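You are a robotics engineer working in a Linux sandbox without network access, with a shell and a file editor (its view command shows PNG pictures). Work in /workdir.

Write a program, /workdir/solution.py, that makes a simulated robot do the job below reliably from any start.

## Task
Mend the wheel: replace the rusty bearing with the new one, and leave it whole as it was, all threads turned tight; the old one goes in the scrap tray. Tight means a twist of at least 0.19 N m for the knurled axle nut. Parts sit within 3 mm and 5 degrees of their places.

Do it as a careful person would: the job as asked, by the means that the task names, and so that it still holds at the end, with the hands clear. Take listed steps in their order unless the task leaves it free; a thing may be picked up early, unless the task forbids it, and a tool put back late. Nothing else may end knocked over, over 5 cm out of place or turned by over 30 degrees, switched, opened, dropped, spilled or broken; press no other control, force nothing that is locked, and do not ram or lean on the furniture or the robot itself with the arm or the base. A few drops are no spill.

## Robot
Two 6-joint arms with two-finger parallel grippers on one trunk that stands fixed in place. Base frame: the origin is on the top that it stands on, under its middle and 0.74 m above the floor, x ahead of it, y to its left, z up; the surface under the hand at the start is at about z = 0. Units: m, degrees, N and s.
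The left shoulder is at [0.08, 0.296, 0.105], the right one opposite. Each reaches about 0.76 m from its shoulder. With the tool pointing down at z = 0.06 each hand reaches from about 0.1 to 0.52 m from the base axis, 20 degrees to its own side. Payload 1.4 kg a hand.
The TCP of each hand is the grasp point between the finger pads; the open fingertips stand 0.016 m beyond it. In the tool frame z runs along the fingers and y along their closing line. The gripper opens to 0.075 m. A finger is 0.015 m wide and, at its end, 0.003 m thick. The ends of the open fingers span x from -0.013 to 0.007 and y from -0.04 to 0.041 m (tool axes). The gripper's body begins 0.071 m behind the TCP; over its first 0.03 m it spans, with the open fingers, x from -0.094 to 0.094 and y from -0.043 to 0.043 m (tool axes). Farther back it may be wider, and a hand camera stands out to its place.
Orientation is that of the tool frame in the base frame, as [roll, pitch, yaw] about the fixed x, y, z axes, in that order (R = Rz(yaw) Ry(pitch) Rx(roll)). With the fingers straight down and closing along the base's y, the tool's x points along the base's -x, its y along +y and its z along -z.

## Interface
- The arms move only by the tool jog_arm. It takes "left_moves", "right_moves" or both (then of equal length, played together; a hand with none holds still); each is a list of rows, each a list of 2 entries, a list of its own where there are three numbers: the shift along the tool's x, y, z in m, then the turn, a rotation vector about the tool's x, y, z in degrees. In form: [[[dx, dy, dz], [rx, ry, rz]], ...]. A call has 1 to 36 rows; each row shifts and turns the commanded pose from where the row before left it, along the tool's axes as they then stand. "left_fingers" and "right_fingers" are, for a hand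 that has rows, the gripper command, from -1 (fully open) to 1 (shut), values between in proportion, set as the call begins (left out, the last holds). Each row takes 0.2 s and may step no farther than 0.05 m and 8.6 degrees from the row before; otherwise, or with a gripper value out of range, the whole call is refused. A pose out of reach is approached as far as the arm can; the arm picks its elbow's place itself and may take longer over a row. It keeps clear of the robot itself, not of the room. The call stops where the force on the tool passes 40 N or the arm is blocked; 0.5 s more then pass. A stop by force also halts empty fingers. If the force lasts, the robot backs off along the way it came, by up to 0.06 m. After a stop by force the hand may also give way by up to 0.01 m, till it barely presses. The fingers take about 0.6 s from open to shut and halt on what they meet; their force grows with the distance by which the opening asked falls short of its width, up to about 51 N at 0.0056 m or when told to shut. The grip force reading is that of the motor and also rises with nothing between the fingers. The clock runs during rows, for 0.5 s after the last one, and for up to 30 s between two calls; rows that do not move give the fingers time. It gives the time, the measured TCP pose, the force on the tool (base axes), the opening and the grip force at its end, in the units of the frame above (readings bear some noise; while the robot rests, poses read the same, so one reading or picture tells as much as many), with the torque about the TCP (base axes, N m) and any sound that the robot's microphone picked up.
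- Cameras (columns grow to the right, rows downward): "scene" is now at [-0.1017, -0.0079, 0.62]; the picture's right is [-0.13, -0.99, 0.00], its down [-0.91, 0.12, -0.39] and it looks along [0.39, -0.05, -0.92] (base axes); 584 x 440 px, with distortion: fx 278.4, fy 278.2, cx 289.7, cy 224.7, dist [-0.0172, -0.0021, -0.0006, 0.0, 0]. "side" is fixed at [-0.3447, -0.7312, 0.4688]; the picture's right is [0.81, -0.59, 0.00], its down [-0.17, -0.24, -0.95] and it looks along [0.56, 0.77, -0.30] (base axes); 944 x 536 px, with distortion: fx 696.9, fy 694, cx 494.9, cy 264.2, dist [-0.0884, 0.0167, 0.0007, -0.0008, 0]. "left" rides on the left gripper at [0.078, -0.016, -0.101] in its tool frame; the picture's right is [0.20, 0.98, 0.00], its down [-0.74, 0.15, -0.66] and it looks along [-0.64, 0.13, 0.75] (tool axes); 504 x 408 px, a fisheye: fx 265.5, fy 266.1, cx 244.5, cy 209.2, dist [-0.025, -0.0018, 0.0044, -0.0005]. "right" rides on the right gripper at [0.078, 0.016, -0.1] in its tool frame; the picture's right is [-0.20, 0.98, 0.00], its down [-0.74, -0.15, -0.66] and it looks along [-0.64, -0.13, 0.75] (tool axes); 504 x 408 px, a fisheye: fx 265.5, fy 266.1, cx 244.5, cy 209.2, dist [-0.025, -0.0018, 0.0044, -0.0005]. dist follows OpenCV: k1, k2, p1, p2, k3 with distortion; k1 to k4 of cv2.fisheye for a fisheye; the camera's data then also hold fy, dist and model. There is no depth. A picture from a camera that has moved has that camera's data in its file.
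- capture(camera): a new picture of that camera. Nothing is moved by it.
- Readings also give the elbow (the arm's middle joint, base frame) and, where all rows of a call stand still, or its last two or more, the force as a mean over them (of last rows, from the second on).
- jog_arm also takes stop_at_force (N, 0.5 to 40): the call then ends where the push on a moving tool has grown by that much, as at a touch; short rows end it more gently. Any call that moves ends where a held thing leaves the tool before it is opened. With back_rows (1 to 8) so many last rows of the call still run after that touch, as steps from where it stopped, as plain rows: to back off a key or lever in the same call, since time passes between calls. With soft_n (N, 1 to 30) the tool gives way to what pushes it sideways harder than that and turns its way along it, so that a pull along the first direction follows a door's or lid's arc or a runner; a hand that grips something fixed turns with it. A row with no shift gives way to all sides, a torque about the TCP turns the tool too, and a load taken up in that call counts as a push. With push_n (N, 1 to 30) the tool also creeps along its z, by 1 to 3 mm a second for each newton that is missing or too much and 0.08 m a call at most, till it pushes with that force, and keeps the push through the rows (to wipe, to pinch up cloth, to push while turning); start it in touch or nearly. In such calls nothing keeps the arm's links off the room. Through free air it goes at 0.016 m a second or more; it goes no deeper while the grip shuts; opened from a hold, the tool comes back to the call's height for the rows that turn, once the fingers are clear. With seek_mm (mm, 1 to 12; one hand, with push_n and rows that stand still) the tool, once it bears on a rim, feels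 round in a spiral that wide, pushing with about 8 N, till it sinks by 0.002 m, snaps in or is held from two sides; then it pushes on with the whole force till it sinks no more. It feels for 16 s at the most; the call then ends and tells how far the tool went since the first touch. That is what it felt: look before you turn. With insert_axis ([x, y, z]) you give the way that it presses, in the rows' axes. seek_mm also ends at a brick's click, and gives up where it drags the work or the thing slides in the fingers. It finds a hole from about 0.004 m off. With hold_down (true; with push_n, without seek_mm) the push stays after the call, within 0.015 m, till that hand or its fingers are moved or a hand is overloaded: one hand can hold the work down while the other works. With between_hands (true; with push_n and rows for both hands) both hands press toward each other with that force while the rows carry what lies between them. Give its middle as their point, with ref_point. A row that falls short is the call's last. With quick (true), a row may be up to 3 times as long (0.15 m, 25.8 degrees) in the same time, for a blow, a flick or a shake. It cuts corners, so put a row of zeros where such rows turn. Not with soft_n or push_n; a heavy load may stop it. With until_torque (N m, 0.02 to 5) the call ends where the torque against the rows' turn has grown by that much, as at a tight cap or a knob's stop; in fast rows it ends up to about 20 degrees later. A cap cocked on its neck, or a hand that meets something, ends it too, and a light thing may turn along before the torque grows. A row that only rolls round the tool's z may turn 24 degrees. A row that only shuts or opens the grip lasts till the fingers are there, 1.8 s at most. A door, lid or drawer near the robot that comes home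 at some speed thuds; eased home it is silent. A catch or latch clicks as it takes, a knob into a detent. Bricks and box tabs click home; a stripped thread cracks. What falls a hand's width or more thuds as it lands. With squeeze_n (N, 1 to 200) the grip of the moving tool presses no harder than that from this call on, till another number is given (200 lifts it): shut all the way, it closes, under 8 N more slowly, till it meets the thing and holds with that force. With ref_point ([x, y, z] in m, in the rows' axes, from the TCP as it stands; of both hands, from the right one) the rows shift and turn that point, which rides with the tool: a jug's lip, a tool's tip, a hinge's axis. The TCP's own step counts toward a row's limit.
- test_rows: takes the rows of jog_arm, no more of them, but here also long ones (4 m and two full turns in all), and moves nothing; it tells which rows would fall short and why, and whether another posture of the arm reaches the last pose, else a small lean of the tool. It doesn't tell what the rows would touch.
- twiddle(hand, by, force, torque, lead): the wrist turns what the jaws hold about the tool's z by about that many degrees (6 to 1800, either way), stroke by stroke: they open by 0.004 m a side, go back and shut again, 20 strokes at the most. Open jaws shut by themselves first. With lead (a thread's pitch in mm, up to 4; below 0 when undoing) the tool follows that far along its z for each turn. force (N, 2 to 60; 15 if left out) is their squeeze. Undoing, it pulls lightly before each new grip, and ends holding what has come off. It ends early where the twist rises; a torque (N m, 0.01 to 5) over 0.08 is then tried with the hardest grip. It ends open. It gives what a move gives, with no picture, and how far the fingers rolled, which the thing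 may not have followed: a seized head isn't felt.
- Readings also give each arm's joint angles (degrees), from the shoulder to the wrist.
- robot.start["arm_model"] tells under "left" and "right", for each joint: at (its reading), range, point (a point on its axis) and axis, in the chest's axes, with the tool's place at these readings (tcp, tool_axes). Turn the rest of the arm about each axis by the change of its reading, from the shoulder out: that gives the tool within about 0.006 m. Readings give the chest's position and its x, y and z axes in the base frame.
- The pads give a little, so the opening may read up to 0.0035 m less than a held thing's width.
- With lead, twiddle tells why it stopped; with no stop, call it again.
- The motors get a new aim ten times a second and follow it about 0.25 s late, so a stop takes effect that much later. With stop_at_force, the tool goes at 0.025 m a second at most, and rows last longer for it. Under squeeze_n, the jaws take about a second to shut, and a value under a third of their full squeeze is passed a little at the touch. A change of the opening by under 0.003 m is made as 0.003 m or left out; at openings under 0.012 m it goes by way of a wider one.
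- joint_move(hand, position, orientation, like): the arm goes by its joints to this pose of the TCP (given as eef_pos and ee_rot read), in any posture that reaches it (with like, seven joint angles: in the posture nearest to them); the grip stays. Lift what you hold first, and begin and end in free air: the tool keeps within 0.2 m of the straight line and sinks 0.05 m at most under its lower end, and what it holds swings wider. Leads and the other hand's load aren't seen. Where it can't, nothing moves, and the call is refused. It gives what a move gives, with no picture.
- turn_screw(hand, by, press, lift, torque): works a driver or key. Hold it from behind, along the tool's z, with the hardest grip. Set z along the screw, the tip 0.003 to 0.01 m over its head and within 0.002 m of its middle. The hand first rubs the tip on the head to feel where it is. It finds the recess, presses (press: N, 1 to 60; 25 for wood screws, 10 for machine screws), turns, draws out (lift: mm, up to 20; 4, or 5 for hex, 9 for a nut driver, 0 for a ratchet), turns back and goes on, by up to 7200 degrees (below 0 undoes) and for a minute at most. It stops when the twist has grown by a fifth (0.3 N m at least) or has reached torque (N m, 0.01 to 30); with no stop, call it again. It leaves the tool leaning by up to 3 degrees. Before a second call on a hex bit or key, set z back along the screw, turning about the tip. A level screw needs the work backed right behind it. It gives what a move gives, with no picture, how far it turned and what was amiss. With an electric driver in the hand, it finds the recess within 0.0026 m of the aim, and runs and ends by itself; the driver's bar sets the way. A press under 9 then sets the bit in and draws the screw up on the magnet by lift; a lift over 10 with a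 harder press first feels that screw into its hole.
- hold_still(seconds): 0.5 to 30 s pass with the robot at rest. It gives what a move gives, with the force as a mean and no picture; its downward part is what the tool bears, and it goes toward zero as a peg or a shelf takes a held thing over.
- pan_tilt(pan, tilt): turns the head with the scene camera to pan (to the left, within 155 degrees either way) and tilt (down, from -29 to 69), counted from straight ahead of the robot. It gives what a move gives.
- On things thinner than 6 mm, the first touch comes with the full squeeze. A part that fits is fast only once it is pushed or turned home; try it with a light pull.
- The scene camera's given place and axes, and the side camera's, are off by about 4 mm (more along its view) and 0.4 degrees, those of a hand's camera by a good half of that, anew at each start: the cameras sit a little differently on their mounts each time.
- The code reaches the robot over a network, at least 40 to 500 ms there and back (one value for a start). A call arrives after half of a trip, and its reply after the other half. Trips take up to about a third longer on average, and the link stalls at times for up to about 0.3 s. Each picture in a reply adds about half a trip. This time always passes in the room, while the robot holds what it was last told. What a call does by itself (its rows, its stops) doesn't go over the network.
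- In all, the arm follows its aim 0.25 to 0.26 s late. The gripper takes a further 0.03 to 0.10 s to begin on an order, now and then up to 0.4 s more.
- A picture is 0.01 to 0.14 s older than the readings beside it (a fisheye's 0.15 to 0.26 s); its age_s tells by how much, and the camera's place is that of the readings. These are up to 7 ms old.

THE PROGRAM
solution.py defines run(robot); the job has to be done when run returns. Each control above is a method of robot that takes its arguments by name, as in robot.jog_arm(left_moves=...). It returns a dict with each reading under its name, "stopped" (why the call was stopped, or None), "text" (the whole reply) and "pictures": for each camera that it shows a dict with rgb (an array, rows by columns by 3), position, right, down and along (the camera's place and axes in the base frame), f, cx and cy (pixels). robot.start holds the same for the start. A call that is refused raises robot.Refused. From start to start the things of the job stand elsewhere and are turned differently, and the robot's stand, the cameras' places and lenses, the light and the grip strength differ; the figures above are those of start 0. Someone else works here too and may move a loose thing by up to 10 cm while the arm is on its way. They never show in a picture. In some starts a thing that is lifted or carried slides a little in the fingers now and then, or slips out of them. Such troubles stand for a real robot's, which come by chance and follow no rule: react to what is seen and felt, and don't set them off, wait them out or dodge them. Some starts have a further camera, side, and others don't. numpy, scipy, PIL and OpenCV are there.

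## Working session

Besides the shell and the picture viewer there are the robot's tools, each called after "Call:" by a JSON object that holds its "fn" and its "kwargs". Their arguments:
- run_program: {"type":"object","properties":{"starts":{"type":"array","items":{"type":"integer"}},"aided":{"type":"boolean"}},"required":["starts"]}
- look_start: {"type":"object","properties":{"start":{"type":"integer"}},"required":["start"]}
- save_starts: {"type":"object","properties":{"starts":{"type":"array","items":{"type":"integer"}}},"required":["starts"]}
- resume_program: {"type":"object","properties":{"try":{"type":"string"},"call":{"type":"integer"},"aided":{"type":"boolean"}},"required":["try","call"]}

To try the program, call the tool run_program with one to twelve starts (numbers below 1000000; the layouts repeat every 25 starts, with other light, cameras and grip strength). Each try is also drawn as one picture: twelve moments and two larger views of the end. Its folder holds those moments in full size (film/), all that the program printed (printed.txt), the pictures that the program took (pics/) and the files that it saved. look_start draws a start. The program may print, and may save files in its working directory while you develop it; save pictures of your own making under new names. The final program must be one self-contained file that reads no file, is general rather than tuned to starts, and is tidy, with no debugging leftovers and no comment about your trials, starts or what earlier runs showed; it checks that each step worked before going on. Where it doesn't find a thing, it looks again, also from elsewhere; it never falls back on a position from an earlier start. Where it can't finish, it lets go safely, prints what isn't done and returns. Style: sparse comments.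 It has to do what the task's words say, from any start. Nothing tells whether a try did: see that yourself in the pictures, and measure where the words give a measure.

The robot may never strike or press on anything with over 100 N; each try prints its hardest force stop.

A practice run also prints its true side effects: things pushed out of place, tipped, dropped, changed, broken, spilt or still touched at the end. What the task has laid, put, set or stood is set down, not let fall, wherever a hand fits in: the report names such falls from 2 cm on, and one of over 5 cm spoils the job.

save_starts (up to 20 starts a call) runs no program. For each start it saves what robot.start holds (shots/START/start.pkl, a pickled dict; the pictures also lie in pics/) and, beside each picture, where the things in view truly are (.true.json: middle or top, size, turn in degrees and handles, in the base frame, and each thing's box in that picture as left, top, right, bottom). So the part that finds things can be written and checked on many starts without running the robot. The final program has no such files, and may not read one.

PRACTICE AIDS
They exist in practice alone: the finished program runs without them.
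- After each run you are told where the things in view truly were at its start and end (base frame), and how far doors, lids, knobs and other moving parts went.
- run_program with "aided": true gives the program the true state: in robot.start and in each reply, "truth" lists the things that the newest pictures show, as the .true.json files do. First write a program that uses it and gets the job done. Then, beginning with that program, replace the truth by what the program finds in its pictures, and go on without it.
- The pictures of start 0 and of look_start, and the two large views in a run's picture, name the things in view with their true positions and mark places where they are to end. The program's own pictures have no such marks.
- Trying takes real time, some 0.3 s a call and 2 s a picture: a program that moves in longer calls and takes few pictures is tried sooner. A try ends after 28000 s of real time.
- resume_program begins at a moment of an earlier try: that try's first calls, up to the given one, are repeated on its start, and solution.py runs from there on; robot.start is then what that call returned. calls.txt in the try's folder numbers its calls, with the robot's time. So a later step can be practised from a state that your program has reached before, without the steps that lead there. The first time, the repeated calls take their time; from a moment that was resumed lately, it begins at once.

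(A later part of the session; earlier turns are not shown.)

```bash
cd /workdir && sed -n 340,680p src/e_job.py
```

```text
        if norm(self.place[part] - was) > np.clip(room - 0.01, 0.008, 0.025):
            return
        was = self.place[part]
        arm.move(stand(hold, was + 0.028 * UP, R), free=0.4)
        if not self.sight_loose(arm, part, was) or norm(self.place[part] - was) > 0.012:
            return arm.move(stand(hold, was + HOVER * UP, R))
        arm.move(stand(hold, self.place[part], R), step=0.007, opening=part.opening)
        if self.close_on(arm, part, self.place[part]):
            arm.load = part.weight
            del self.place[part]
        arm.move(stand(hold, was + HOVER * UP, R), step=0.012)

    def take(self, arm, part, regrip):
        """With regrip, a part that sits too askew in the fingers is set down and taken anew."""
        for _ in range(8):
            if part not in self.place:
                self.search(arm, part, (self.axle + arm.base) / 2)
            (self.take_off if part in self.stack else self.pick_up)(arm, part)
            if arm.part:
                self.check_hold(arm)
                if not regrip or abs(tilt_of(arm.hold) - self.tilt[arm.name]) < TILT_PLAY + 4:
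                    return
                self.park(arm, part)
        raise Trouble(f'the {part.name} could not be picked up')

    def set_down(self, arm, hold, foot, R, opening):
        arm.move(stand(hold, foot + 0.014 * UP, R), step=0.012, free=0.4)
        for depth in (0.004, 0.009, 0.014, 0.019, 0.024):
            pose = stand(hold, foot - depth * UP, R)
            arm.move(pose, step=0.004)
            if arm.pose[0][2] - pose[0][2] > 0.004:
                break
        log('  set down', arm.held.foot * 1000, 'depth', depth, true_place(arm, arm.part))  #DEV
        self.place[arm.part] = arm.held.centre * LEVEL + foot[2] * UP
        arm.let_go(opening)
        arm.rise(0.11)

    def park(self, arm, part):
        arm.work_at('table')
        foot = self.parking_spot(arm, part)
        R = tool(arm.heading(foot), tilt_of(arm.hold))
        self.travel(arm, stand(arm.hold, foot + 0.06 * UP, R))
        self.check_hold(arm)
        self.set_down(arm, arm.hold, foot, R, part.opening)
        if not self.sight_loose(arm, part, self.place[part]):
            self.search(arm, part, foot)

    def scrap(self, arm, part):
        """The hand comes down steeply between the tray's walls, so the bearing touches down on its edge."""
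        arm.work_at('table')
        tilt, opening = -8, part.width + 0.014
        axis = tool(0, tilt).T @ UP
        hold = part.body(arm.hold.at(0.008) - 0.014 * axis, axis)
        for _ in range(4):
            foot = self.tray[0] + TRAY_FLOOR * UP
            R = self.best_posture(arm, hold, foot, opening, 0.1)
            self.travel(arm, stand(hold, foot + 0.1 * UP, R))
            if not self.see_tray(arm.look(), foot, 0.25):
                self.rest(arm)
                self.see_tray(self.overview(-20), foot, 0.5)
            elif norm((self.tray[0] - foot)[:2]) < 0.025:
                break
        else:
            raise Trouble('the scrap tray was not found')
        foot = self.tray[0] + TRAY_FLOOR * UP
        self.set_down(arm, hold, foot, R, opening)
        self.see_tray(arm.look(), foot, 0.25)
        if not self.sight_loose(arm, part, foot):
            self.search(arm, part, foot)

    def stir(self, arm, z, radius):
        """Moves the held part round in a small circle while it bears down."""
        p, R = self.at_axle(arm, arm.hold, z)
        ways = [toward(a) * min(1, a / 90, (540 - a) / 90) for a in range(30, 541, 30)]
        arm.follow([(p + radius * way, rotv(0.02 * np.cross(UP, way)) @ R) for way in ways])

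    def feed(self, arm, end):
        """Lowers the held part along the axle, feeling round where it catches."""
        z = arm.held.foot[2]
        while z > end:
            z = max(end, z - (0.011 if z > 0.1 or z < end + 0.02 else 0.02))
            arm.move(self.at_axle(arm, arm.hold, z), step=0.005)
            log('  feed %.0f' % (z * 1000), (arm.held.foot - self.axle) * 1000, true_place(arm, arm.part))  #DEV
            for radius in (0.002, 0.004, 0.006, None):
                if arm.held.foot[2] < z + 0.0045:
                    break
                if radius is None:
                    raise Trouble(f'the {arm.part.name} catches on the axle')
                self.stir(arm, max(z, arm.held.foot[2] - 0.006), radius)
                arm.move(self.at_axle(arm, arm.hold, z), step=0.005)
                log('  stirred', radius, (arm.held.foot - self.axle) * 1000, true_place(arm, arm.part))  #DEV

    def put_on(self, arm, part):
        self.over_axle(arm)
        self.check_hold(arm)
        arm.move(self.at_axle(arm, arm.hold, AXLE.height + 0.011), step=0.005, free=0.4)
        if WHEEL in self.stack:
            self.sight_axle(arm)
        arm.settle(self.at_axle(arm, arm.hold, AXLE.height + 0.005), step=0.004)
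        arm.heard = ''
        if part is NUT:
            self.screw_on(arm)
        elif part is CAP:
            self.feed(arm, part.seat + 0.001)
            self.press_home(arm)
        else:
            self.feed(arm, part.seat)
            self.stir(arm, part.seat - 0.004, 0.002)
        arm.let_go(part.opening)
        self.stack.append(part)
        self.place[part] = self.axle + part.seat * UP
        hold = pinch(part, self.tilt[arm.name])
        if part is NUT:
            self.swing(arm, hold, 0, part.seat)
        arm.move(self.at_axle(arm, hold, part.seat + 0.03), step=0.01, opening=WIDEST)
        found = self.sight_on_axle(arm, part, (part.seat, part.seat + 0.008))
        arm.move(self.at_axle(arm, pinch(COLLAR, self.tilt[arm.name]), 0.17), step=0.012)
        if not found:
            self.search(arm, part, self.axle)

    def press_home(self, arm):
        for force in (12, 18, 24, 30):
            if 'snap' in arm.heard or 'click' in arm.heard:
                return
            arm.move(self.at_axle(arm, arm.hold, CAP.seat), push=force)
            log('  press', force, arm.heard, true_place(arm, CAP))  #DEV
        arm.move(self.at_axle(arm, arm.hold, CAP.seat))
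        if self.lifts(arm, 0.005):
            raise Trouble('the cap does not snap on')

    # The nut

    def turn_of(self, arm):
        return np.degrees(logr(arm.pose[1] @ self.posture[arm.name].T)[2])

    def swing(self, arm, hold, turn, z, pitch=0.0, **options):
        """Turns the hand about the axle to the angle turn, along a thread that starts at the height z."""
        start = self.turn_of(arm)
        turns = (turn - start) * eased(abs(turn - start), 15 if options.get('quick') else 7.5)
        return arm.follow([self.at_axle(arm, hold, z + pitch * a / 360, start + a) for a in turns], **options)

    def lifts(self, arm, height=0.007):
        """Whether the held part follows a light pull."""
        p, R = arm.pose
        arm.move((p + height * UP, R), step=0.004)
        log('  pull %.1f' % ((arm.pose[0][2] - p[2]) * 1000), 'twist %.2f' % arm.twist, true_place(arm, arm.part))  #DEV
        return arm.pose[0][2] - p[2] > 0.55 * height

    def regrip(self, arm, turn):
        hold = pinch(NUT, self.tilt[arm.name])
        arm.let_go(0.062)
        self.swing(arm, hold, turn, self.place[NUT][2], quick=True, free=0.25)
        if not self.close_on(arm, NUT, self.place[NUT]):
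            raise Trouble('the fingers missed the nut')

    def turn_nut(self, arm, turn, **options):
        start = self.turn_of(arm)
        finished = self.swing(arm, arm.hold, turn, self.place[NUT][2], PITCH, **options)
        z = self.place[NUT][2] + PITCH * (self.turn_of(arm) - start) / 360
        self.place[NUT] = self.axle + np.clip(z, NUT.seat, THREAD_TOP) * UP
        log('  turned %.0f' % (self.turn_of(arm) - start), 'twist %.2f' % arm.twist, (arm.held.foot - self.axle) * 1000)  #DEV
        return finished

    def unscrew(self, arm):
        for _ in range(int(10 * 180 / self.stroke)):
            if self.lifts(arm):
                return self.swing(arm, arm.hold, 0, THREAD_TOP + 0.008)
            self.regrip(arm, -self.stroke)
            self.turn_nut(arm, self.stroke)
        arm.let_go(NUT.opening)
        raise Trouble('the nut does not come off')

    def screw_on(self, arm):
        hover, bearing_down = THREAD_TOP + 0.007, THREAD_TOP - 0.004
        self.feed(arm, hover)
        for attempt in range(4):
            self.swing(arm, arm.hold, self.stroke, hover)
            arm.move(self.at_axle(arm, arm.hold, bearing_down, self.stroke), step=0.004)
            log('  on thread', (arm.held.foot - self.axle) * 1000, true_place(arm, NUT))  #DEV
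            self.swing(arm, arm.hold, -self.stroke, bearing_down - 0.002 * attempt, PITCH, until_torque=0.25)
            if not self.lifts(arm):
                break
            self.swing(arm, arm.hold, 0, hover)
            self.check_hold(arm)
            self.sight_axle(arm)
        else:
            raise Trouble('the nut does not take the thread')
        self.stack.append(NUT)
        self.place[NUT] = self.axle + (THREAD_TOP - PITCH / 2) * UP
        enough = 0.42
        for _ in range(int(10 * 180 / self.stroke)):
            self.regrip(arm, self.stroke)
            if not self.turn_nut(arm, -self.stroke, until_torque=0.25) or arm.twist > 0.28:
                if self.tighten(arm) > enough:
                    undo_test(self, arm)  #DEV
                    return self.stack.remove(NUT)
                enough = max(enough - 0.04, 0.34)
        arm.let_go(NUT.opening)
        raise Trouble('the nut does not get tight')

    def tighten(self, arm):
        """Turns on by small steps until the twist felt is well above what is asked for plus the wrist's friction."""
        self.regrip(arm, 0)
        turn, most = self.turn_of(arm), 0.0
        for step in range(1, 11):
            arm.move(self.at_axle(arm, arm.hold, self.place[NUT][2], min(turn - 1.2 * step, self.turn_of(arm) - 1.2)))
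            log('  tighten %.1f twist %.2f' % (self.turn_of(arm) - turn, arm.twist), arm.reply[arm.name + '_contact_force'], true_place(arm, NUT))  #DEV
            most = max(most, arm.twist)
            if most > 0.46:
                break
        return most

    # The steps

    def prepare(self):
        views = {}
        for arm in (self.left, self.right):
            views[arm] = [arm.hand_view(self.robot.start['pictures'][arm.name])] if arm.gap > 0.074 else []
            arm.anchor()
            p, R = arm.pose
            arm.move((p + 0.04 * unit(arm.base - p * LEVEL) + 0.02 * UP, R), opening=WIDEST)
            self.travel(arm, arm.perch(0))
            views[arm].append(arm.glance())
        self.rest(self.left)
        self.survey()
        self.map_table(self.left, self.left.look())
        self.choose_postures()
        for arm in (self.right, self.left):
            self.travel(arm, self.highest(arm, 0.195))
            arm.check_camera(views[arm] + [arm.glance()])
            seen = self.sight_axle(arm, wide=True)
            self.travel(arm, self.highest(arm, 0.175))
            if not self.sight_axle(arm, wide=not seen):
                raise Trouble(f'the {arm.name} hand camera does not see the wheel')
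            if arm is self.right:
                self.rest(arm)

    def highest(self, arm, z):
        hold = pinch(COLLAR, self.tilt[arm.name])
        poses = [self.at_axle(arm, hold, z - 0.004 * i) for i in range(6)]
        return next((pose for pose in poses if arm.slack(pose) > 2), poses[-1])

    def choose_postures(self):
        """The left hand leans out just enough to lift the wheel off. The right one leans so that the axle
        passes between its body and its camera when it reaches down to the lower bearing."""
        arm, heading = self.left, self.left.heading(self.axle)
        tilts = [t for t in range(13, 37, 2) if arm.slack(stand(pinch(WHEEL, t), self.axle + CLEAR * UP, tool(heading, t))) > 4]
        if not tilts:
            raise Trouble('the wheel is out of reach')
        self.tilt = {'left': tilts[0], 'right': -25}
        self.posture['left'] = tool(heading, tilts[0])
        hold = pinch(NUT, tilts[0])
        self.stroke = next((a for a in range(95, 30, -5)
                            if arm.slack(*(self.at_axle(arm, hold, THREAD_TOP + 0.01, s * (a + 8)) for s in (-1, 1))) > 3), 30)
        self.posture['right'] = self.best_posture(self.right, pinch(RUSTY, -25), self.place[RUSTY], WIDEST, 0.145,
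                                                  [AXLE, *self.stack], range(-130, -99, 5))
        log('postures', self.tilt, self.stroke)  #DEV

    def done(self, part, put):
        if part not in self.place:
            return False
        if put == self.put_on:
            return part in self.stack and self.place[part][2] <= part.seat
        if put == self.scrap:
            return part not in self.stack and self.in_tray(self.place[part])
        return part not in self.stack and norm((self.place[part] - self.axle)[:2]) > 0.2

    def shift(self, arm, part, put):
        """Takes the part from wherever it is and puts it, again and again until that is seen to have worked."""
        lost = None
        for _ in range(6):
            try:
                if lost is not None:
                    near, lost = lost, None
                    self.search(arm, part, near)
                    if part not in (NUT, CAP) and self.done(part, put):
                        return
                if not arm.part:
                    self.take(arm, part, put == self.put_on)
                put(arm, part)
                if self.done(part, put):
                    return
            except (Trouble, self.robot.Refused) as trouble:
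                print(f'{part.name}: {trouble}')
                if isinstance(trouble, Slipped):
                    lost = arm.held.foot
                    arm.let_go(WIDEST)
                self.back_off(arm)
        raise Trouble(f'the {part.name} could not be put in its place')

    def back_off(self, arm):
        if arm.part in self.stack:
            arm.let_go(arm.part.opening)
        for retreat in (lambda: arm.rise(0.21 if arm.part is WHEEL else 0.19, step=0.008), lambda: self.rest(arm)):
            try:
                retreat()
                return arm.anchor()
            except (Trouble, self.robot.Refused) as trouble:
                print(trouble)

    def steps(self):
        left, right, parts = self.left, self.right, [CAP, NUT, COLLAR, OUTER, WHEEL]
        steps = [('finding the parts', self.prepare)]
        steps += [(f'taking off the {part.name}', self.shift, left, part, self.park) for part in parts]
        steps += [('making room', self.rest, left),
                  ('scrapping the rusty bearing', self.shift, right, RUSTY, self.scrap),
                  ('fitting the new bearing', self.shift, right, SPARE, self.put_on),
                  ('making room', self.rest, right)]
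        steps += [(f'fitting the {part.name}', self.shift, left, part, self.put_on) for part in parts[::-1]]
        return steps + [('clearing the hands', self.rest, left)]

    def give_up(self):
        for arm in (self.left, self.right):
            try:
                if arm.part:
                    (self.park if arm is self.left else self.scrap)(arm, arm.part)
                self.rest(arm)
            except (Trouble, self.robot.Refused) as trouble:
                print(trouble)


def run(robot):
    job = Job(robot)
    steps = job.steps()
    for i, (name, action, *arguments) in enumerate(steps):
        if skip_step(job, i, name): continue  #DEV
        try:
            action(*arguments)
        except (Trouble, robot.Refused) as trouble:
            print(f'Stopped: {trouble}. Not done: {", ".join(step[0] for step in steps[i:])}.')
            return job.give_up()
    print('The wheel is mended.')
```

```bash
cd /workdir && cat src/c_see.py src/z_dev.py; cat exp_keep.py; cat ed.py
```

```text
# Seeing

WOOD = np.array([0.16, -0.2])


def tint(rgb):
    return np.log((rgb[..., ::2] + 6) / (rgb[..., 1:2] + 6))


def balance(colour, true_tint):
    u, v = np.exp(np.clip(true_tint - tint(colour), -0.25, 0.25))
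    return np.array([u, 1, v], np.float32)


def materials(rgb):
    """How much each colour is like each material."""
    (u, v), top = np.moveaxis(tint(rgb), -1, 0), rgb.max(-1)
    grey = ramp(u - v, 0.33, 0.15) * ramp(np.abs(u), 0.3, 0.15) * ramp(v - u, 0.45, 0.2)
    return np.stack([
        ramp(u + np.minimum(v, 0), 0.15, 0.45),
        ramp(top, 130, 70) * grey,
        ramp(top, 60, 120) * grey,
        ramp(v - u, 0.1, 0.45),
        ramp(v, -0.4, -0.7) * ramp(u + v, 0.1, -0.2),
        ramp(u, -0.14, -0.3) * ramp(v, 0.2, 0.05),
        ramp(u + v, -0.03, 0.06) * ramp(u, 0.0, 0.06) * ramp(u, 0.65, 0.45),
        0 * u], -1)


class View:
    def __init__(self, pic, gain=1.0):
        self.rgb = cv2.GaussianBlur(np.asarray(pic['rgb'], np.float32) * gain, (0, 0), 0.6)
        self.eye = np.array(pic['position'], float)
        self.R = Rotation.from_matrix(np.column_stack([pic['right'], pic['down'], pic['along']])).as_matrix()
        self.f = np.array([pic['f'], pic.get('fy', pic['f'])])
        self.c = np.array([pic['cx'], pic['cy']])
        self.k = np.r_[pic.get('dist', []), np.zeros(5)][:5]
        self.fisheye = pic.get('model') == 'fisheye'
        self.hidden = np.zeros(self.rgb.shape[:2], np.uint8)

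    def carry(self, p, R):
        self.eye, self.R = p + R @ self.eye, R @ self.R

    def distort(self, x):
        k, r2 = self.k, np.minimum((x ** 2).sum(-1, keepdims=True), 3.0)
        if self.fisheye:
            return x * (1 + r2 * (k[0] + r2 * (k[1] + r2 * (k[2] + r2 * k[3]))))
        p = k[[3, 2]]
        return x * (1 + r2 * (k[0] + r2 * (k[1] + r2 * k[4])) + 2 * (x @ p)[..., None]) + r2 * p

    def project(self, P):
        X = (P - self.eye) @ self.R
        if self.fisheye:
            r = norm(X[..., :2], axis=-1, keepdims=True) + 1e-12
            x = X[..., :2] / r * np.minimum(np.arctan2(r, X[..., 2:]), 1.6)
        else:
            x = X[..., :2] / np.maximum(X[..., 2:], 1e-3)
        return self.distort(x) * self.f + self.c

    def rays(self, uv):
        x = y = (uv - self.c) / self.f
        for _ in range(6):
            x = x + y - self.distort(x)
        t = norm(x, axis=-1, keepdims=True) + 1e-12
        d = np.concatenate([x * np.sin(t) / t, np.cos(t)] if self.fisheye else [x, 1 + 0 * t], -1)
        return unit(d) @ self.R.T

    def sample(self, uv, image=None):
        u, v = np.moveaxis(uv.astype(np.float32), -1, 0)
        return cv2.remap(self.rgb if image is None else image, u, v, cv2.INTER_LINEAR, borderMode=cv2.BORDER_REPLICATE)

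    def usable(self, uv):
        h, w = self.hidden.shape
        ok = (uv > 3).all(-1) & (uv < [w - 4, h - 4]).all(-1)
        if self.fisheye:
            ok &= norm((uv - self.c) / self.f, axis=-1) < 0.95
        ij = np.rint(uv * ok[..., None]).astype(int)
        return ok & (self.hidden[ij[..., 1], ij[..., 0]] == 0)

    def hide(self, P):
        hull = cv2.convexHull(np.rint(self.project(P)).astype(np.int32))
        cv2.fillConvexPoly(self.hidden, hull, 1)
        cv2.polylines(self.hidden, [hull], True, 1, 5)


def level_grid(half, step):
    a = step * np.arange(-int(half / step), int(half / step) + 1)
    return np.stack(np.meshgrid(a, a, [0.0], indexing='ij'), -1)[:, :, 0]


class Plan:
    """A picture redrawn from above, on the level of the point centre."""

    def __init__(self, view, centre, half, step):
        self.points, self.step = centre + level_grid(half, step), step
        uv = view.project(self.points)
        self.rgb, self.seen = view.sample(uv), view.usable(uv).astype(np.float32)
        self.like = materials(self.rgb)

    def mean(self, values, mask):
        total, count = (cv2.filter2D(np.float32(x), -1, np.float32(mask), borderType=cv2.BORDER_CONSTANT)
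                        for x in (values * self.seen, self.seen))
        return total / np.maximum(count, 0.6 * mask.sum())

    def match(self, labels):
        """How well a pattern of materials fits around each point."""
        kinds = np.unique(labels[labels < NONE])
        return np.mean([self.mean(self.like[..., m], labels == m) - self.mean(self.like[..., m], (labels != m) & (labels < OUTSIDE))
                        for m in kinds], axis=0)

    def rounds(self, shape, count=4):
        """The likeliest places of an upright shape, with their scores."""
        grid = level_grid(shape.radius + 0.012, self.step)
        t, labels = shape.cast(10 * UP, unit(grid.reshape(-1, 3) - 10 * UP))
        labels = np.where(np.isfinite(t), labels, NONE).reshape(grid.shape[:2])
        score, found = self.match(np.where(norm(grid, axis=-1) > shape.radius + 0.012, OUTSIDE, labels)), []
        for _ in range(count):
            place = self.points.reshape(-1, 3)[score.argmax()]
            found.append((score.max(), place * LEVEL))
            score = np.where(norm(self.points - place, axis=-1) < 1.5 * shape.radius, -1, score)
        return found

    def oblong(self, material, half, band, yaws):
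        """The best place and yaw of a rectangle; band is the other-coloured margin behind, ahead and at the sides."""
        grid, best = level_grid(norm(half) + 1.5 * max(band), self.step), (-1, None, None)
        for yaw in yaws:
            x, y = grid @ toward(yaw), np.abs(grid @ toward(yaw + 90))
            around = (x > -half[0] - band[0]) & (x < half[0] + band[1]) & (y < half[1] + band[2])
            score = self.match(np.where((np.abs(x) < half[0]) & (y < half[1]), material, np.where(around, NONE, OUTSIDE)))
            if score.max() > best[0]:
                best = score.max(), self.points.reshape(-1, 3)[score.argmax()] * LEVEL, yaw
        return best


def cast(view, bodies, uv):
    d = view.rays(uv)
    t, m = np.full(len(d), np.inf), np.full(len(d), NONE)
    for body in bodies:
        tb, mb = body.cast(view.eye, d)
        m, t = np.where(tb < t, mb, m), np.minimum(t, tb)
    return t, m


def borders(view, body, others):
    """The body's visible borders: points, normals in the picture and the materials on both sides."""
    P, T = body.contour(view.eye, 3 * norm(body.centre - view.eye) / view.f[0])
    uv = view.project(P)
    n = unit(view.project(P + 1e-4 * T) - uv + 1e-12)[:, ::-1] * [1, -1]
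    P, uv, n = (x[view.usable(uv)] for x in (P, uv, n))
    bodies = [body, *others]
    (ta, a), (tb, b) = (cast(view, bodies, uv + s * n) for s in (-0.15, 0.15))
    keep = (a != b) & (np.minimum(ta, tb) > norm(P - view.eye, axis=1) - 0.004)
    P, uv, n, a, b = (x[keep] for x in (P, uv, n, a, b))
    keep = (cast(view, bodies, uv - 2 * n)[1] == a) & (cast(view, bodies, uv + 2 * n)[1] == b)
    return [x[keep] for x in (P, n, a, b)]


def find_steps(view, uv, n, a, b, reach):
    """The offset along each normal to the best step from material a to b, and how clear that is."""
    t = np.arange(-reach - 3, reach + 3.25, 0.5)
    colour = view.sample(uv[:, None] + t[:, None] * n[:, None])
    like, row = materials(colour), np.arange(len(uv))
    side = like[row, :, a] - like[row, :, b]
    k = np.arange(6, len(t) - 6)
    step = sum(side[:, k - s] - side[:, k + s] for s in (2, 3, 4)) / np.where((a == NONE) | (b == NONE), 3, 4.5)[:, None]
    root = np.sqrt(colour + 4)
    change = norm(root[:, 2:] - root[:, :-2], axis=2)
    best = (np.maximum(step, 0) * np.sqrt(change[:, k - 1]) * (1 - 0.5 * (t[k] / reach) ** 2)).argmax(1)
    profile = colour[row[:, None], k[best, None] + np.arange(-4, 5)]
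    jump = profile[:, -1] - profile[:, 0]
    slope = np.maximum((np.diff(profile, axis=1) * jump[:, None]).sum(2), 0) ** 2 + 1e-9
    offset = t[k[best]] + slope @ (np.arange(-3.5, 4) * 0.5) / slope.sum(1)
    return offset, ramp(step[row, best], 0.1, 0.5) * ramp(norm(jump, axis=1), 6, 20)


def track(view, body, others=(), reaches=(12, 6, 3, 2, 2), loose=0.01, lean=4.0):
    """Fits the body's place and axis to the picture; returns the share of its borders that were found."""
    centre0, axis0 = body.centre, body.axis
    F = frame(axis0)[:, :2]
    prior = 1 / np.r_[[loose] * 3, [np.radians(lean)] * 2] ** 2
    TRACKS.append(trace(view, body, others, reaches, loose, lean))  #DEV
    for reach in reaches:
        P, n, a, b = borders(view, body, others)
        if len(P) < 12:
            return 0.0
        uv = view.project(P)
        offset, clear = find_steps(view, uv, n, a, b, reach)
        moves = [*np.eye(3)] + [np.cross(w, P - body.centre) for w in F.T]
        J = np.column_stack([((view.project(P + 1e-5 * m) - uv) * n).sum(1) / 1e-5 for m in moves])
        drift = np.r_[body.centre - centre0, np.cross(axis0, body.axis) @ F]
        x = np.zeros(5)
        for scale in np.geomspace(reach, max(0.4, reach / 8), 8):
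            w = clear / (1 + ((offset - J @ x) / scale) ** 2) ** 2 / max(1, scale) ** 2 * min(1, 100 / len(P))
            information = J.T @ (J * w[:, None]) + np.diag(prior)
            x = np.linalg.solve(information, J.T @ (w * offset) - prior * drift)
        centre = body.centre + x[:3]
        body.axis = unit(rotv(F @ x[3:]) @ body.axis)
        body.foot = centre - body.middle * body.axis
    T = np.eye(5)
    T[3:, 3:] = np.cross(F.T, body.axis).T[:2]
    body.spread = T @ np.linalg.inv(information) @ T.T
    view.last = (P, uv, n, a, b, offset, clear, offset - J @ x)  #DEV
    return float(np.mean(clear * (np.abs(offset - J @ x) < 1.0)))




import pickle, time, base64
np.set_printoptions(precision=1, suppress=True, linewidth=220)
DEV = dict(calls=0, pics=0, clock=0.0, truth=[], t0=time.time(), resume=__RESUME__, model=__MODEL__, stop=__STOP__, only=__ONLY__, undo=__UNDO__)
TRACKS, DRIVES = [], []
NAMES = {'rusty bearing': 'rusty', 'new bearing': 'bearing', 'outer bearing': 'bearing', 'wheel': 'sack truck wheel', 'collar': 'spacer', 'nut': 'knurled', 'cap': 'hub cap'}
PARTS = {p.name: p for p in (RUSTY, SPARE, WHEEL, OUTER, COLLAR, NUT, CAP)}
SHAPES = {id(p.shape): p.name for p in PARTS.values()}
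SHAPES.update({id(AXLE): 'axle', id(STAND): 'stand'})


def log(*a):
    print('%4.0f' % DEV['clock'], *a)


def log_fit(tag, q, seen, known):
    log('  fit', tag, 'q=%.2f' % q, (seen.centre - known.centre) * 1000, np.degrees((seen.axis - known.axis)[:2]), 'pic', DEV['pics'])


def note(arm, reply):
    extra = [l for l in reply['text'].split('\n') if not l.startswith(('left_', 'right_', 'chest', 'head', 'clock')) and 'allow a turn' not in l and l.strip()]
    if extra: log('  !!', *extra, 'gap %.1f' % (arm.gap * 1000))
    if arm.part and abs(arm.gap - DEV.get('gap', 0)) > 0.0005 and DEV.get('part') is arm.part: log('  gap change %.1f -> %.1f' % (DEV['gap'] * 1000, arm.gap * 1000), reply[arm.name + '_grasp_force'])
    DEV['gap'], DEV['part'] = arm.gap, arm.part


def true_place(arm, part):
    if not DEV['truth']: return ''
    arm.robot.capture(camera=arm.name)
    T = [t for t in DEV['truth'] if t['name'].startswith(NAMES[part.name]) and 'centre' in t]
    if not T: return 'TRUE ?'
    t = min(T, key=lambda t: norm(np.array(t['centre']) - arm.pose[0]))
    return 'TRUE %s t%s y%.0f' % (((np.array(t['centre']) - part.shape.height / 2 * UP) * 1000).round().astype(int), t['tilt'], t['yaw'])


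def pack(b):
    return [(SHAPES[id(s)], z) for s, z in b.shapes], b.foot.copy(), b.axis.copy()


def trace(view, body, others, reaches, loose, lean):
    return dict(pic=DEV['pics'], eye=view.eye, R=view.R, hidden=np.packbits(view.hidden), gain=DEV.get('gain'), body=pack(body), others=[pack(o) for o in others], args=(reaches, loose, lean), truth=DEV['truth'])


class Spy:
    def __init__(self, robot):
        self.robot, self.Refused = robot, robot.Refused
        self.start = dict(robot.start)
        self.start.setdefault('arm_model', DEV['model'])

    def __getattr__(self, name):
        def call(**k):
            r = getattr(self.robot, name)(**k)
            DEV['calls'] += 1; DEV['pics'] += len(r.get('pictures') or {}); DEV['clock'] = r.get('clock', DEV['clock'])
            if r.get('pictures') and 'truth' in r: DEV['truth'] = r['truth']
            if name == 'capture' and k['camera'] in ('left', 'right'): DEV['gain'] = getattr(DEV['job'], k['camera']).gain
            return r
        return call


def undo_test(job, arm):
    if not DEV['undo']: return
    job.regrip(arm, 0); turn = job.turn_of(arm); out = []
    for step in range(1, 15):
        arm.move(job.at_axle(arm, arm.hold, job.place[NUT][2], turn + 0.7 * step))
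        out.append('%.1f:%.2f:%s' % (job.turn_of(arm) - turn, arm.twist, true_place(arm, NUT).split('y')[-1]))
    log('  UNDO', *out)
    for _ in range(3):
        if job.tighten(arm) > 0.42: break


def dump():
    import zlib
    pickle.dump(DRIVES, open('drives.pkl', 'wb'))
    open('tracks.pkl', 'wb').write(zlib.compress(pickle.dumps(TRACKS)))


def skip_step(job, i, name):
    DEV['job'] = job
    keys = ('offset', 'spread', 'site', 'sites', 'friction', 'gain', 'camera_shift', 'aim', 'lead', 'learnt_at')
    if DEV['resume']:
        s = pickle.loads(base64.b64decode(DEV['resume']))
        if i < s['step']: return True
        DEV['resume'] = None; DEV['calls'] = s['calls']
        for arm in (job.left, job.right): arm.__dict__.update(s[arm.name])
        job.__dict__.update(s['job']); job.stack = [PARTS[n] for n in s['stack']]; job.place = {PARTS[n]: f for n, f in s['place'].items()}
        for n, f in s['floor'].items():
            plan = Plan.__new__(Plan); centre, plan.step, seen, bare = f; plan.points = centre + level_grid(0.35, plan.step); plan.seen = np.float32(seen); job.floor[n] = plan, bare
    if DEV['only'] and i > 0:
        if i == 1:
            job.rest(job.left); job.take(job.right, SPARE, True); job.over_axle(job.right); job.check_hold(job.right)
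        return True
    if DEV['stop'] is not None and i >= DEV['stop']: return True
    s = dict(step=i, calls=DEV['calls'], stack=[p.name for p in job.stack], place={p.name: f for p, f in job.place.items()},
             job={k: v for k, v in job.__dict__.items() if k not in ('robot', 'left', 'right', 'stack', 'place', 'floor')},
             floor={n: (f[0].points.mean((0, 1)), f[0].step, f[0].seen > 0, f[1]) for n, f in job.floor.items()})
    for arm in (job.left, job.right): s[arm.name] = {k: arm.__dict__[k] for k in keys}
    pickle.dump(s, open('ck%02d.pkl' % i, 'wb')); dump()
    log('=== step', i, name, 'call', DEV['calls'], 'real %.0f' % (time.time() - DEV['t0']))
    return False


_run = run


def run(robot):
    import sys, io, traceback
    out, sys.stdout = sys.stdout, io.StringIO()
    try:
        _run(Spy(robot))
    except Exception:
        print(traceback.format_exc())
    finally:
        text, sys.stdout = sys.stdout.getvalue(), out
        dump(); open('log.txt', 'w').write(text)
        print('\n'.join(l[:150] for l in text.splitlines() if not l[:4].strip().isdigit())[-700:])

import re
DRIVES=[]; DEV={'clock':0}
def log(*a): pass
def note(*a): pass
def run(robot):
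    job=Job(robot); arm=job.right
    arm.anchor(); p,R=arm.pose
    arm.move((p + 0.04 * unit(arm.base - p * LEVEL) + 0.02 * UP, R), opening=WIDEST)
    job.travel(arm,arm.perch(0)); job.travel(arm,arm.perch(25,0.19)); job.turn_head(-50)
    which=round(robot.start['left_eef_pos'][1],2)==0.37
    out=[]
    for opening,spot in ([(0.075,(0.004,-0.213)),(0.056,(0.004,-0.213))] if which else [(0.067,(0.121,-0.193)),(0.067,(-0.003,-0.113)),(0.067,(0.161,-0.194))]):
        arm.fingers(opening); arm.anchor(); aim=arm.aim
        foot=np.r_[spot,0]; out.append(f'{opening} {spot}')
        for tilt in (-40,-32,-25,-18,-8,2):
            line='%4d '%tilt
            for yaw in range(-130,131,10):
                hold=pinch(SPARE,tilt); R=tool(arm.heading(foot)+yaw,tilt)
                qs=[arm.solve(stand(hold,foot+z*UP,R)) for z in (0.07,0.05,0.03,0.015,0)]
                if min(map(arm.chain.slack,qs))<1: line+='  -'; continue
                path=[*np.linspace(aim,qs[0],15)[1:-1],*qs]+[arm.solve(stand(hold,foot+r*toward(a),R)) for r in (0.004,0.008,0.012) for a in range(0,360,90)]
                if any(q is None for q in path): line+='  -'; continue
                arm.aim=aim; rows=[row for q in path for row in arm.rows_to(q,np.inf)]
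                t=robot.test_rows(right_moves=rows)['text']; m=re.search(r'\(row (\d+): (\w+ \w+ \w+)',t)
                line+='  #' if not m else '%3s'%(m[1]+('' if 'body' in t else 'j'))
            out.append(line)
        arm.aim=aim
    open('log.txt','w').write('\n'.join(['     '+''.join('%3d'%(y//10) for y in range(-130,131,10))]+out))
def sub(f,*pairs):
    s=open(f).read()
    for a,b in pairs:
        assert s.count(a)==1,(f,a,s.count(a))
        s=s.replace(a,b)
    open(f,'w').write(s)
def between(f,a,b,new):
    s=open(f).read(); i=s.index(a); j=s.index(b,i); open(f,'w').write(s[:i]+new+s[j:])
```

```bash
cd /workdir && ls runs | tail -20; for f in runs/023*/log.txt; do echo $f; cat $f; done; for f in runs/022*/log.txt; do echo $f; grep -v "fit\|settle" $f | tail -12 | cut -c1-220; done
```

```text
017_start0
018_start0
019_start0
019_start13
020_start0
020_start13
020_start18
020_start7
021_start13
021_start18
022_start10
022_start13
022_start16
022_start17
022_start18
022_start23
022_start3
022_start5
023_start18
023_start5
runs/023_start18/log.txt
     -13-12-11-10 -9 -8 -7 -6 -5 -4 -3 -2 -1  0  1  2  3  4  5  6  7  8  9 10 11 12 13
0.075 (0.004, -0.213)
 -40  10 11 12 13 14 15 15 15 15 14 13 12 12 11 11 10 10  9  9  9  8  8  -  -  -  -  -
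 -32  10 11 12 13 14 14 15 15 15 14 13 13 12 11 11 10 10 10  9  9 10 15  -  -  -  -  -
 -25  11 12 13 13 14 14 15 15 15 15 13 13 12 12 11 11 10 10 17 22 30 15 14  -  -  -  -
 -18  12 12 13 13 14 14 15 15 15 15 15 15 15 15 16 16 16 16 17 26 15 14 14 13  -  -  -
  -8  12 13 13 13 14 14 14 15 15 15 15 15 15 15 15 15 15 16 17 15 14 14 14 14 13 13 12
   2  13 13 13 13 13 14 14 14 15 15 15 15 15 14 13 14 15 15 15 14 14 14 14 14 13 13 13
0.056 (0.004, -0.213)
 -40  11 12 13 14 15 15 15 15 15 14 13 12 12 11 11 10 10  9  9  9  8  8  -  -  -  -  -
 -32  12 13 13 14 15 15 15 15 15 14 13 13 12 11 11 10 10 10  9  9 10 15  -  -  -  -  -
 -25  12 13 14 14 15 15 15 15 15 15 13 13 12 12 11 11 10 10 17 22 30 15 15  -  -  -  -
 -18  12 13 14 14 15 15 15 15 15 15 15 15 15 15 16 16 16 16 17 26 27 15 15 15  -  -  -
  -8  13 13 14 14 15 15 15 15 15 15 15 15 15 15 14 15 15 16 17 23 15 15 15 15 14 13 13
   2  13 14 14 14 15 15 15 15 15 15 15 15 15 14 13 14 15 15 16 15 15 15 15 15 14 14 13runs/023_start5/log.txt
     -13-12-11-10 -9 -8 -7 -6 -5 -4 -3 -2 -1  0  1  2  3  4  5  6  7  8  9 10 11 12 13
0.067 (0.121, -0.193)
 -40  12 14 15 15 15 16  #  #  #  #  #  -  -  -  -  - 15 15 15 15 14 14 13 15 15 13 12
 -32  13 14 15 15 15  #  #  #  #  #  #  #  #  #  #  # 15 15 15 15 15 15 15 15 15 14 13
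 -25  13 14 15 15 15 29  #  #  #  #  #  #  #  # 30 30 15 15 15 15 15 15 15 15 15 14 13
 -18  13 14 15 15 15 29  #  #  #  #  #  #  # 22 18 18 15 15 15 15 15 15 15 16 15 14 13
  -8  14 14 15 15 15 25 29  #  #  #  #  # 18 16 16 16 15 15 15 15 15 15 15 16 15 14 14
   2  14 15 15 15 15 17 21 29  #  #  # 18 16 15 15 15 15 15 15 15 15 15 15 16 16 15 14
0.067 (-0.003, -0.113)
 -40  15 26 28 24 17 16 14 14  -  -  -  -  -  -  -  -  -  -  - 10 10 10 10  9  9  #  #
 -32  16 26 28 24 18 17 15 14 14 13  -  -  -  -  -  -  - 10 10 11 10 10 10 10 10  #  #
 -25  17 26 28 24 18 17 15 14 14 13 13 12 12 11 11 11 10 10 11 11 11 10 10 10  #  #  #
 -18  18 26 28 24 18 17 15 15 14 13 13 12 12 12 11 11 11 11 12 11 11 11 11 11  #  #  #
  -8  19 28 28 24 18 18 16 15 14 13 13 13 12 12 11 11 12 12 12 12 12 12 12  #  #  #  #
   2   - 24 24 24 20 18 17 15 14 14 13 13 12 12 14 13 13 13 13 13 12 13 28  #  #  #  -
0.067 (0.161, -0.194)
 -40  14  #  #  #  #  #  #  #  #  #  -  -  -  -  -  -  -  #  #  #  # 30 17 16 15 15 14
 -32  14  #  #  #  #  #  #  #  #  #  #  #  #  #  #  #  #  #  #  #  # 29 18 16 16 16 14
 -25  14  #  #  #  #  #  #  #  #  #  #  #  #  #  #  #  #  #  #  #  #  # 22 17 16 16 14
 -18  14  #  #  #  #  #  #  #  #  #  #  #  #  #  #  #  #  #  #  #  #  # 22 17 17 17 14
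  -8  15  #  #  #  #  #  #  #  #  #  #  #  # 26 18 29 29  #  #  #  #  # 26 18 18 18 15
   2   - 29  #  #  #  #  #  #  #  #  #  # 18 16 16 16 17 29  #  #  #  # 30 21 20 21  -runs/022_start10/log.txt
  45   try tilt -31 yaw -130 room 31
  45   try tilt -19 yaw -130 room 32
  45   try tilt -19 yaw -110 room 24
  45 route right [  35.3 -110.3   89.1] vias 0 room 21
  52   try tilt -25 yaw -250 room 30
  52   try tilt -25 yaw -240 room 32
  52   try tilt -31 yaw -250 room 30
  52   try tilt -19 yaw -80 room 24
  52 route right [  97.3 -132.6   89.1] vias 0 room 20
  61   grip new bearing gap 40.2 56.9 TRUE [  94 -135    0] t0 y129
  64 route right [162.1  50.5 179.3] vias 1 room 7
The wheel is mended.
runs/022_start13/log.txt
    job.rest(job.left); job.take(job.right, SPARE, True); job.over_axle(job.right); job.check_hold(job.right)
                        ~~~~~~~~^^^^^^^^^^^^^^^^^^^^^^^^
  File "solution.py", line 1059, in take
    (self.take_off if part in self.stack else self.pick_up)(arm, part)
    ~~~~~~~~~~~~~~~~~~~~~~~~~~~~~~~~~~~~~~~~~~~~~~~~~~~~~~~^^^^^^^^^^^
  File "solution.py", line 1038, in pick_up
    hold, R, room = self.approach(arm, part)
                    ~~~~~~~~~~~~~^^^^^^^^^^^
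  File "solution.py", line 816, in approach
    raise Trouble(f'the {arm.name} hand cannot get to the {part.name}')
<run_path>.Trouble: the right hand cannot get to the new bearing

runs/022_start16/log.txt
  File "solution.py", line 775, in travel
    arm.drive(self.route(arm, pose), free=0.4, **options)
    ~~~~~~~~~^^^^^^^^^^^^^^^^^^^^^^^^^^^^^^^^^^^^^^^^^^^^
  File "solution.py", line 593, in drive
    finished = all(self.jog(rows[i:i + 36], **options) for i in range(0, len(rows), 36))
  File "solution.py", line 593, in <genexpr>
    finished = all(self.jog(rows[i:i + 36], **options) for i in range(0, len(rows), 36))
                   ~~~~~~~~^^^^^^^^^^^^^^^^^^^^^^^^^^^
  File "solution.py", line 563, in jog
    raise Trouble(stop or f'the {self.name} arm fell short')
<run_path>.Trouble: the right arm fell short

runs/022_start17/log.txt
  File "solution.py", line 775, in travel
    arm.drive(self.route(arm, pose), free=0.4, **options)
    ~~~~~~~~~^^^^^^^^^^^^^^^^^^^^^^^^^^^^^^^^^^^^^^^^^^^^
  File "solution.py", line 593, in drive
    finished = all(self.jog(rows[i:i + 36], **options) for i in range(0, len(rows), 36))
  File "solution.py", line 593, in <genexpr>
    finished = all(self.jog(rows[i:i + 36], **options) for i in range(0, len(rows), 36))
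                   ~~~~~~~~^^^^^^^^^^^^^^^^^^^^^^^^^^^
  File "solution.py", line 563, in jog
    raise Trouble(stop or f'the {self.name} arm fell short')
<run_path>.Trouble: the right arm fell short

runs/022_start18/log.txt
    job.rest(job.left); job.take(job.right, SPARE, True); job.over_axle(job.right); job.check_hold(job.right)
                        ~~~~~~~~^^^^^^^^^^^^^^^^^^^^^^^^
  File "solution.py", line 1059, in take
    (self.take_off if part in self.stack else self.pick_up)(arm, part)
    ~~~~~~~~~~~~~~~~~~~~~~~~~~~~~~~~~~~~~~~~~~~~~~~~~~~~~~~^^^^^^^^^^^
  File "solution.py", line 1038, in pick_up
    hold, R, room = self.approach(arm, part)
                    ~~~~~~~~~~~~~^^^^^^^^^^^
  File "solution.py", line 816, in approach
    raise Trouble(f'the {arm.name} hand cannot get to the {part.name}')
<run_path>.Trouble: the right hand cannot get to the new bearing

runs/022_start23/log.txt
  26 right camera [0.7 0.2 1. ] res 0.29
  26 route right [163.7  46.3 193.9] vias 0 room 32
  30 route right [ 270.1 -299.8  213. ] vias 0 room 31
  36 route left [160.4  51.9 213.3] vias 0 room 43
  42 left camera [-1.2  1.3 -1.4] res 0.22
  42 route left [160.4  51.9 193.3] vias 0 room 32
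  46 route left [165.1 482.1 213. ] vias 0 room 24
  55   try tilt -25 yaw -100 room 27
  55 route right [  68.4 -112.5   88.9] vias 0 room 37
  68   grip new bearing gap 40.9 57.1 TRUE [  64 -115    0] t0 y41
  72 route right [163.5  47.8 179.7] vias 1 room 7
The wheel is mended.
runs/022_start3/log.txt
  50   try tilt -19 yaw -70 room 17
  50   try tilt -19 yaw 70 room 17
  50   try tilt -25 yaw -80 room 13
  50   try tilt -19 yaw -80 room 15
  50   try tilt -25 yaw -90 room 10
  50   try tilt -19 yaw 80 room 13
  50   try tilt -19 yaw -60 room 12
  50   try tilt -19 yaw -50 room 12
  50 route right [ 123.3 -191.8   89.1] vias 0 room 32
  62   grip new bearing gap 40.0 60.5 TRUE [ 121 -196    0] t0 y81
  65 route right [161.8   2.  179.1] vias 1 room 7
The wheel is mended.
runs/022_start5/log.txt
    job.rest(job.left); job.take(job.right, SPARE, True); job.over_axle(job.right); job.check_hold(job.right)
                        ~~~~~~~~^^^^^^^^^^^^^^^^^^^^^^^^
  File "solution.py", line 1059, in take
    (self.take_off if part in self.stack else self.pick_up)(arm, part)
    ~~~~~~~~~~~~~~~~~~~~~~~~~~~~~~~~~~~~~~~~~~~~~~~~~~~~~~~^^^^^^^^^^^
  File "solution.py", line 1038, in pick_up
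    hold, R, room = self.approach(arm, part)
                    ~~~~~~~~~~~~~^^^^^^^^^^^
  File "solution.py", line 816, in approach
    raise Trouble(f'the {arm.name} hand cannot get to the {part.name}')
<run_path>.Trouble: the right hand cannot get to the new bearing
```

```bash
cd /workdir && cat t_survey.py | head -60; cat lst.py; python3 lst.py 2>/dev/null | head -45
```

```text
from dv import *
import time
for s in range(40):
    d=pickle.load(open(f'shots/{s}/start.pkl','rb')); p=d['pictures']['scene']; T=things(s); t0=time.time()
    v=View(p); pl=Plan(v,np.array([0.2,0,0]),0.3,0.01); v=View(p,balance(np.median(pl.rgb[pl.seen>0],axis=0),WOOD))
    C=np.array([0.22,0,0])
    w=Plan(v,C+0.09*UP,0.4,0.002).rounds(WHEEL.shape,2)
    b=Plan(v,C+0.014*UP,0.45,0.002).rounds(BEARING,3)
    t=Plan(v,C+0.034*UP,0.5,0.004).oblong(GOLD,TRAY_HALF,(0.02,)*3,range(0,180,6))
    l=Plan(v,np.array([0.66,0,0]),0.5,0.005).oblong(STEEL,(0.015,LEAFLET_HALF),(0.03,0,0.03),range(-40,41,2))
    L=T['leaflet']; edge=np.array(L['centre'])*LEVEL-0.0965*toward(L['yaw']+90)
    e=lambda a,n:((a-T[n]['centre'])[:2]*1000)
    print(s,'W %.2f/%.2f'%(w[0][0],w[1][0]),e(w[0][1],'sack truck wheel'),'B %.2f/%.2f'%(b[0][0],b[1][0]),e(b[0][1],'bearing0'),'T %.2f'%t[0],e(t[1],'scrap tray'),t[2],'L %.2f'%l[0],((l[1]-0.015*toward(l[2])-edge)@np.c_[toward(l[2]),toward(l[2]+90)])*1000,l[2]-L['yaw']-90,'%.1fs'%(time.time()-t0))
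import json,glob,pickle
for s in range(25):
    T={}
    for f in glob.glob(f'shots/{s}/pics/*.true.json'):
        for t in json.load(open(f))['things']:
            if 'centre' in t: T[(t['name'],round(t['centre'][2],2))]=t
    g=lambda n,z=None:[t for k,t in T.items() if k[0]==n and (z is None or k[1]==z)]
    d=pickle.load(open(f'shots/{s}/start.pkl','rb'))
    f=lambda L:' '.join(f"{t['centre'][0]:.3f},{t['centre'][1]:.3f},y{t['yaw']:.0f}" for t in L)
    print(s,'W',f(g('sack truck wheel')),'B',f(g('bearing',0.01)),'T',f(g('scrap tray')),'L',f(g('leaflet')),g('leaflet')[0]['size'],'top',[k[0] for k in T if k[1]==0.1],[round(x,2) for x in d['left_eef_pos']+d['right_eef_pos']],d['head pan, tilt'])
0 W 0.165,0.050,y-90 B 0.041,-0.127,y-161 T 0.260,-0.220,y-90 L 0.398,0.096,y-91 [0.42, 0.193, 0.265] top ['bearing'] [0.3, 0.24, 0.13, 0.4, -0.29, 0.13] [-7.7, 66.8]
1 W 0.165,0.050,y-90 B 0.114,-0.097,y160 T 0.260,-0.220,y-90 L 0.448,0.114,y-80 [0.42, 0.193, 0.265] top ['bearing'] [0.31, 0.29, 0.12, 0.4, -0.29, 0.12] [-24.7, 64.0]
2 W 0.165,0.050,y-90 B 0.111,-0.098,y-143 T 0.260,-0.220,y-90 L 0.466,0.005,y-87 [0.42, 0.193, 0.265] top ['bearing'] [0.4, 0.29, 0.11, 0.4, -0.29, 0.12] [-21.5, 57.5]
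3 W 0.165,0.000,y-90 B 0.121,-0.193,y81 T 0.260,-0.270,y-90 L 0.413,0.108,y-85 [0.42, 0.193, 0.265] top ['bearing'] [0.31, 0.29, 0.14, 0.4, -0.29, 0.13] [-19.1, 68.8]
4 W 0.165,0.050,y-90 B 0.198,-0.062,y34 T 0.260,-0.220,y-90 L 0.443,0.101,y-77 [0.42, 0.193, 0.265] top ['bearing'] [0.31, 0.29, 0.15, 0.4, -0.29, 0.12] [-14.8, 61.9]
5 W 0.165,0.050,y-90 B 0.161,-0.194,y-138 T 0.260,-0.220,y-90 L 0.390,0.139,y-95 [0.42, 0.193, 0.265] top ['bearing'] [0.3, 0.29, 0.14, 0.4, -0.29, 0.13] [-4.3, 59.1]
6 W 0.165,0.050,y-90 B 0.245,-0.038,y-126 T 0.260,-0.220,y-90 L 0.459,0.046,y-94 [0.42, 0.193, 0.265] top ['bearing'] [0.31, 0.29, 0.12, 0.4, -0.29, 0.12] [-1.7, 64.4]
7 W 0.165,0.100,y-90 B 0.090,-0.031,y-79 T 0.260,-0.170,y-90 L 0.453,0.123,y-83 [0.42, 0.193, 0.265] top ['bearing'] [0.31, 0.29, 0.14, 0.4, -0.29, 0.13] [14.1, 68.8]
8 W 0.165,0.050,y-90 B 0.158,-0.128,y120 T 0.260,-0.220,y-90 L 0.474,0.080,y-96 [0.42, 0.193, 0.265] top ['bearing'] [0.4, 0.29, 0.14, 0.4, -0.29, 0.12] [-17.9, 67.6]
9 W 0.165,0.050,y-90 B 0.169,-0.070,y-69 T 0.260,-0.220,y-90 L 0.436,0.118,y-84 [0.42, 0.193, 0.265] top ['bearing'] [0.31, 0.29, 0.12, 0.4, -0.29, 0.13] [-5.3, 64.6]
10 W 0.165,0.050,y-90 B 0.034,-0.109,y129 T 0.260,-0.220,y-90 L 0.465,-0.029,y-87 [0.42, 0.193, 0.265] top ['bearing'] [0.39, 0.29, 0.12, 0.31, -0.29, 0.13] [-6.4, 67.6]
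11 W 0.165,0.050,y-90 B 0.249,-0.055,y-153 T 0.260,-0.220,y-90 L 0.429,0.111,y-99 [0.42, 0.193, 0.265] top ['bearing'] [0.31, 0.29, 0.13, 0.4, -0.29, 0.12] [-10.7, 68.8]
12 W 0.165,0.100,y-90 B 0.274,-0.050,y133 T 0.260,-0.170,y-90 L 0.444,0.143,y-88 [0.42, 0.193, 0.265] top ['bearing'] [0.3, 0.29, 0.13, 0.4, -0.29, 0.13] [-2.8, 59.6]
13 W 0.165,-0.050,y-90 B 0.028,-0.146,y-109 T 0.260,-0.320,y-90 L 0.437,0.033,y-109 [0.42, 0.193, 0.265] top ['bearing'] [0.4, 0.29, 0.12, 0.4, -0.29, 0.13] [-11.2, 66.7]
14 W 0.165,0.050,y-90 B 0.110,-0.102,y122 T 0.260,-0.220,y-90 L 0.487,-0.048,y-89 [0.42, 0.193, 0.265] top ['bearing'] [0.4, 0.29, 0.12, 0.39, -0.22, 0.13] [-9.7, 60.0]
15 W 0.165,0.050,y-90 B 0.133,-0.099,y-135 T 0.260,-0.220,y-90 L 0.488,0.015,y-90 [0.42, 0.193, 0.265] top ['bearing'] [0.4, 0.29, 0.12, 0.4, -0.29, 0.12] [-17.3, 58.7]
16 W 0.165,0.050,y-90 B 0.018,-0.125,y39 T 0.190,-0.098,y-89 L 0.418,0.129,y-86 [0.42, 0.193, 0.265] top ['bearing'] [0.3, 0.29, 0.14, 0.4, -0.29, 0.12] [-11.4, 68.5]
17 W 0.165,-0.050,y-90 B -0.003,-0.113,y-132 T 0.260,-0.320,y-90 L 0.447,-0.079,y-85 [0.42, 0.193, 0.265] top ['bearing'] [0.4, 0.29, 0.11, 0.31, -0.29, 0.13] [-34.9, 64.7]
18 W 0.165,0.000,y-90 B 0.004,-0.213,y171 T 0.260,-0.270,y-90 L 0.367,0.088,y-91 [0.42, 0.193, 0.265] top ['bearing'] [0.29, 0.37, 0.13, 0.4, -0.29, 0.12] [-16.1, 68.8]
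19 W 0.165,0.100,y-90 B 0.116,-0.018,y152 T 0.260,-0.170,y-90 L 0.396,0.149,y-99 [0.42, 0.193, 0.265] top ['bearing'] [0.31, 0.29, 0.13, 0.4, -0.29, 0.13] [-1.7, 64.7]
20 W 0.165,0.050,y-90 B 0.142,-0.122,y-156 T 0.260,-0.220,y-90 L 0.460,0.113,y-87 [0.42, 0.193, 0.265] top ['bearing'] [0.31, 0.29, 0.12, 0.4, -0.29, 0.13] [0.2, 63.2]
21 W 0.165,0.000,y-90 B 0.182,-0.126,y97 T 0.260,-0.270,y-90 L 0.446,0.089,y-87 [0.42, 0.193, 0.265] top ['bearing'] [0.31, 0.29, 0.14, 0.4, -0.29, 0.12] [-14.7, 68.8]
22 W 0.165,0.100,y-90 B 0.130,-0.129,y9 T 0.260,-0.170,y-90 L 0.447,0.159,y-98 [0.42, 0.193, 0.265] top ['bearing'] [0.31, 0.29, 0.13, 0.4, -0.29, 0.12] [-16.9, 68.8]
23 W 0.165,0.050,y-90 B 0.065,-0.111,y42 T 0.260,-0.220,y-90 L 0.477,-0.072,y-90 [0.42, 0.193, 0.265] top ['bearing'] [0.4, 0.29, 0.12, 0.31, -0.29, 0.13] [-1.1, 65.8]
24 W 0.165,0.050,y-90 B 0.133,-0.077,y-75 T 0.260,-0.220,y-90 L 0.421,0.120,y-96 [0.42, 0.193, 0.265] top ['bearing'] [0.31, 0.29, 0.13, 0.4, -0.29, 0.12] [-7.0, 61.6]
```

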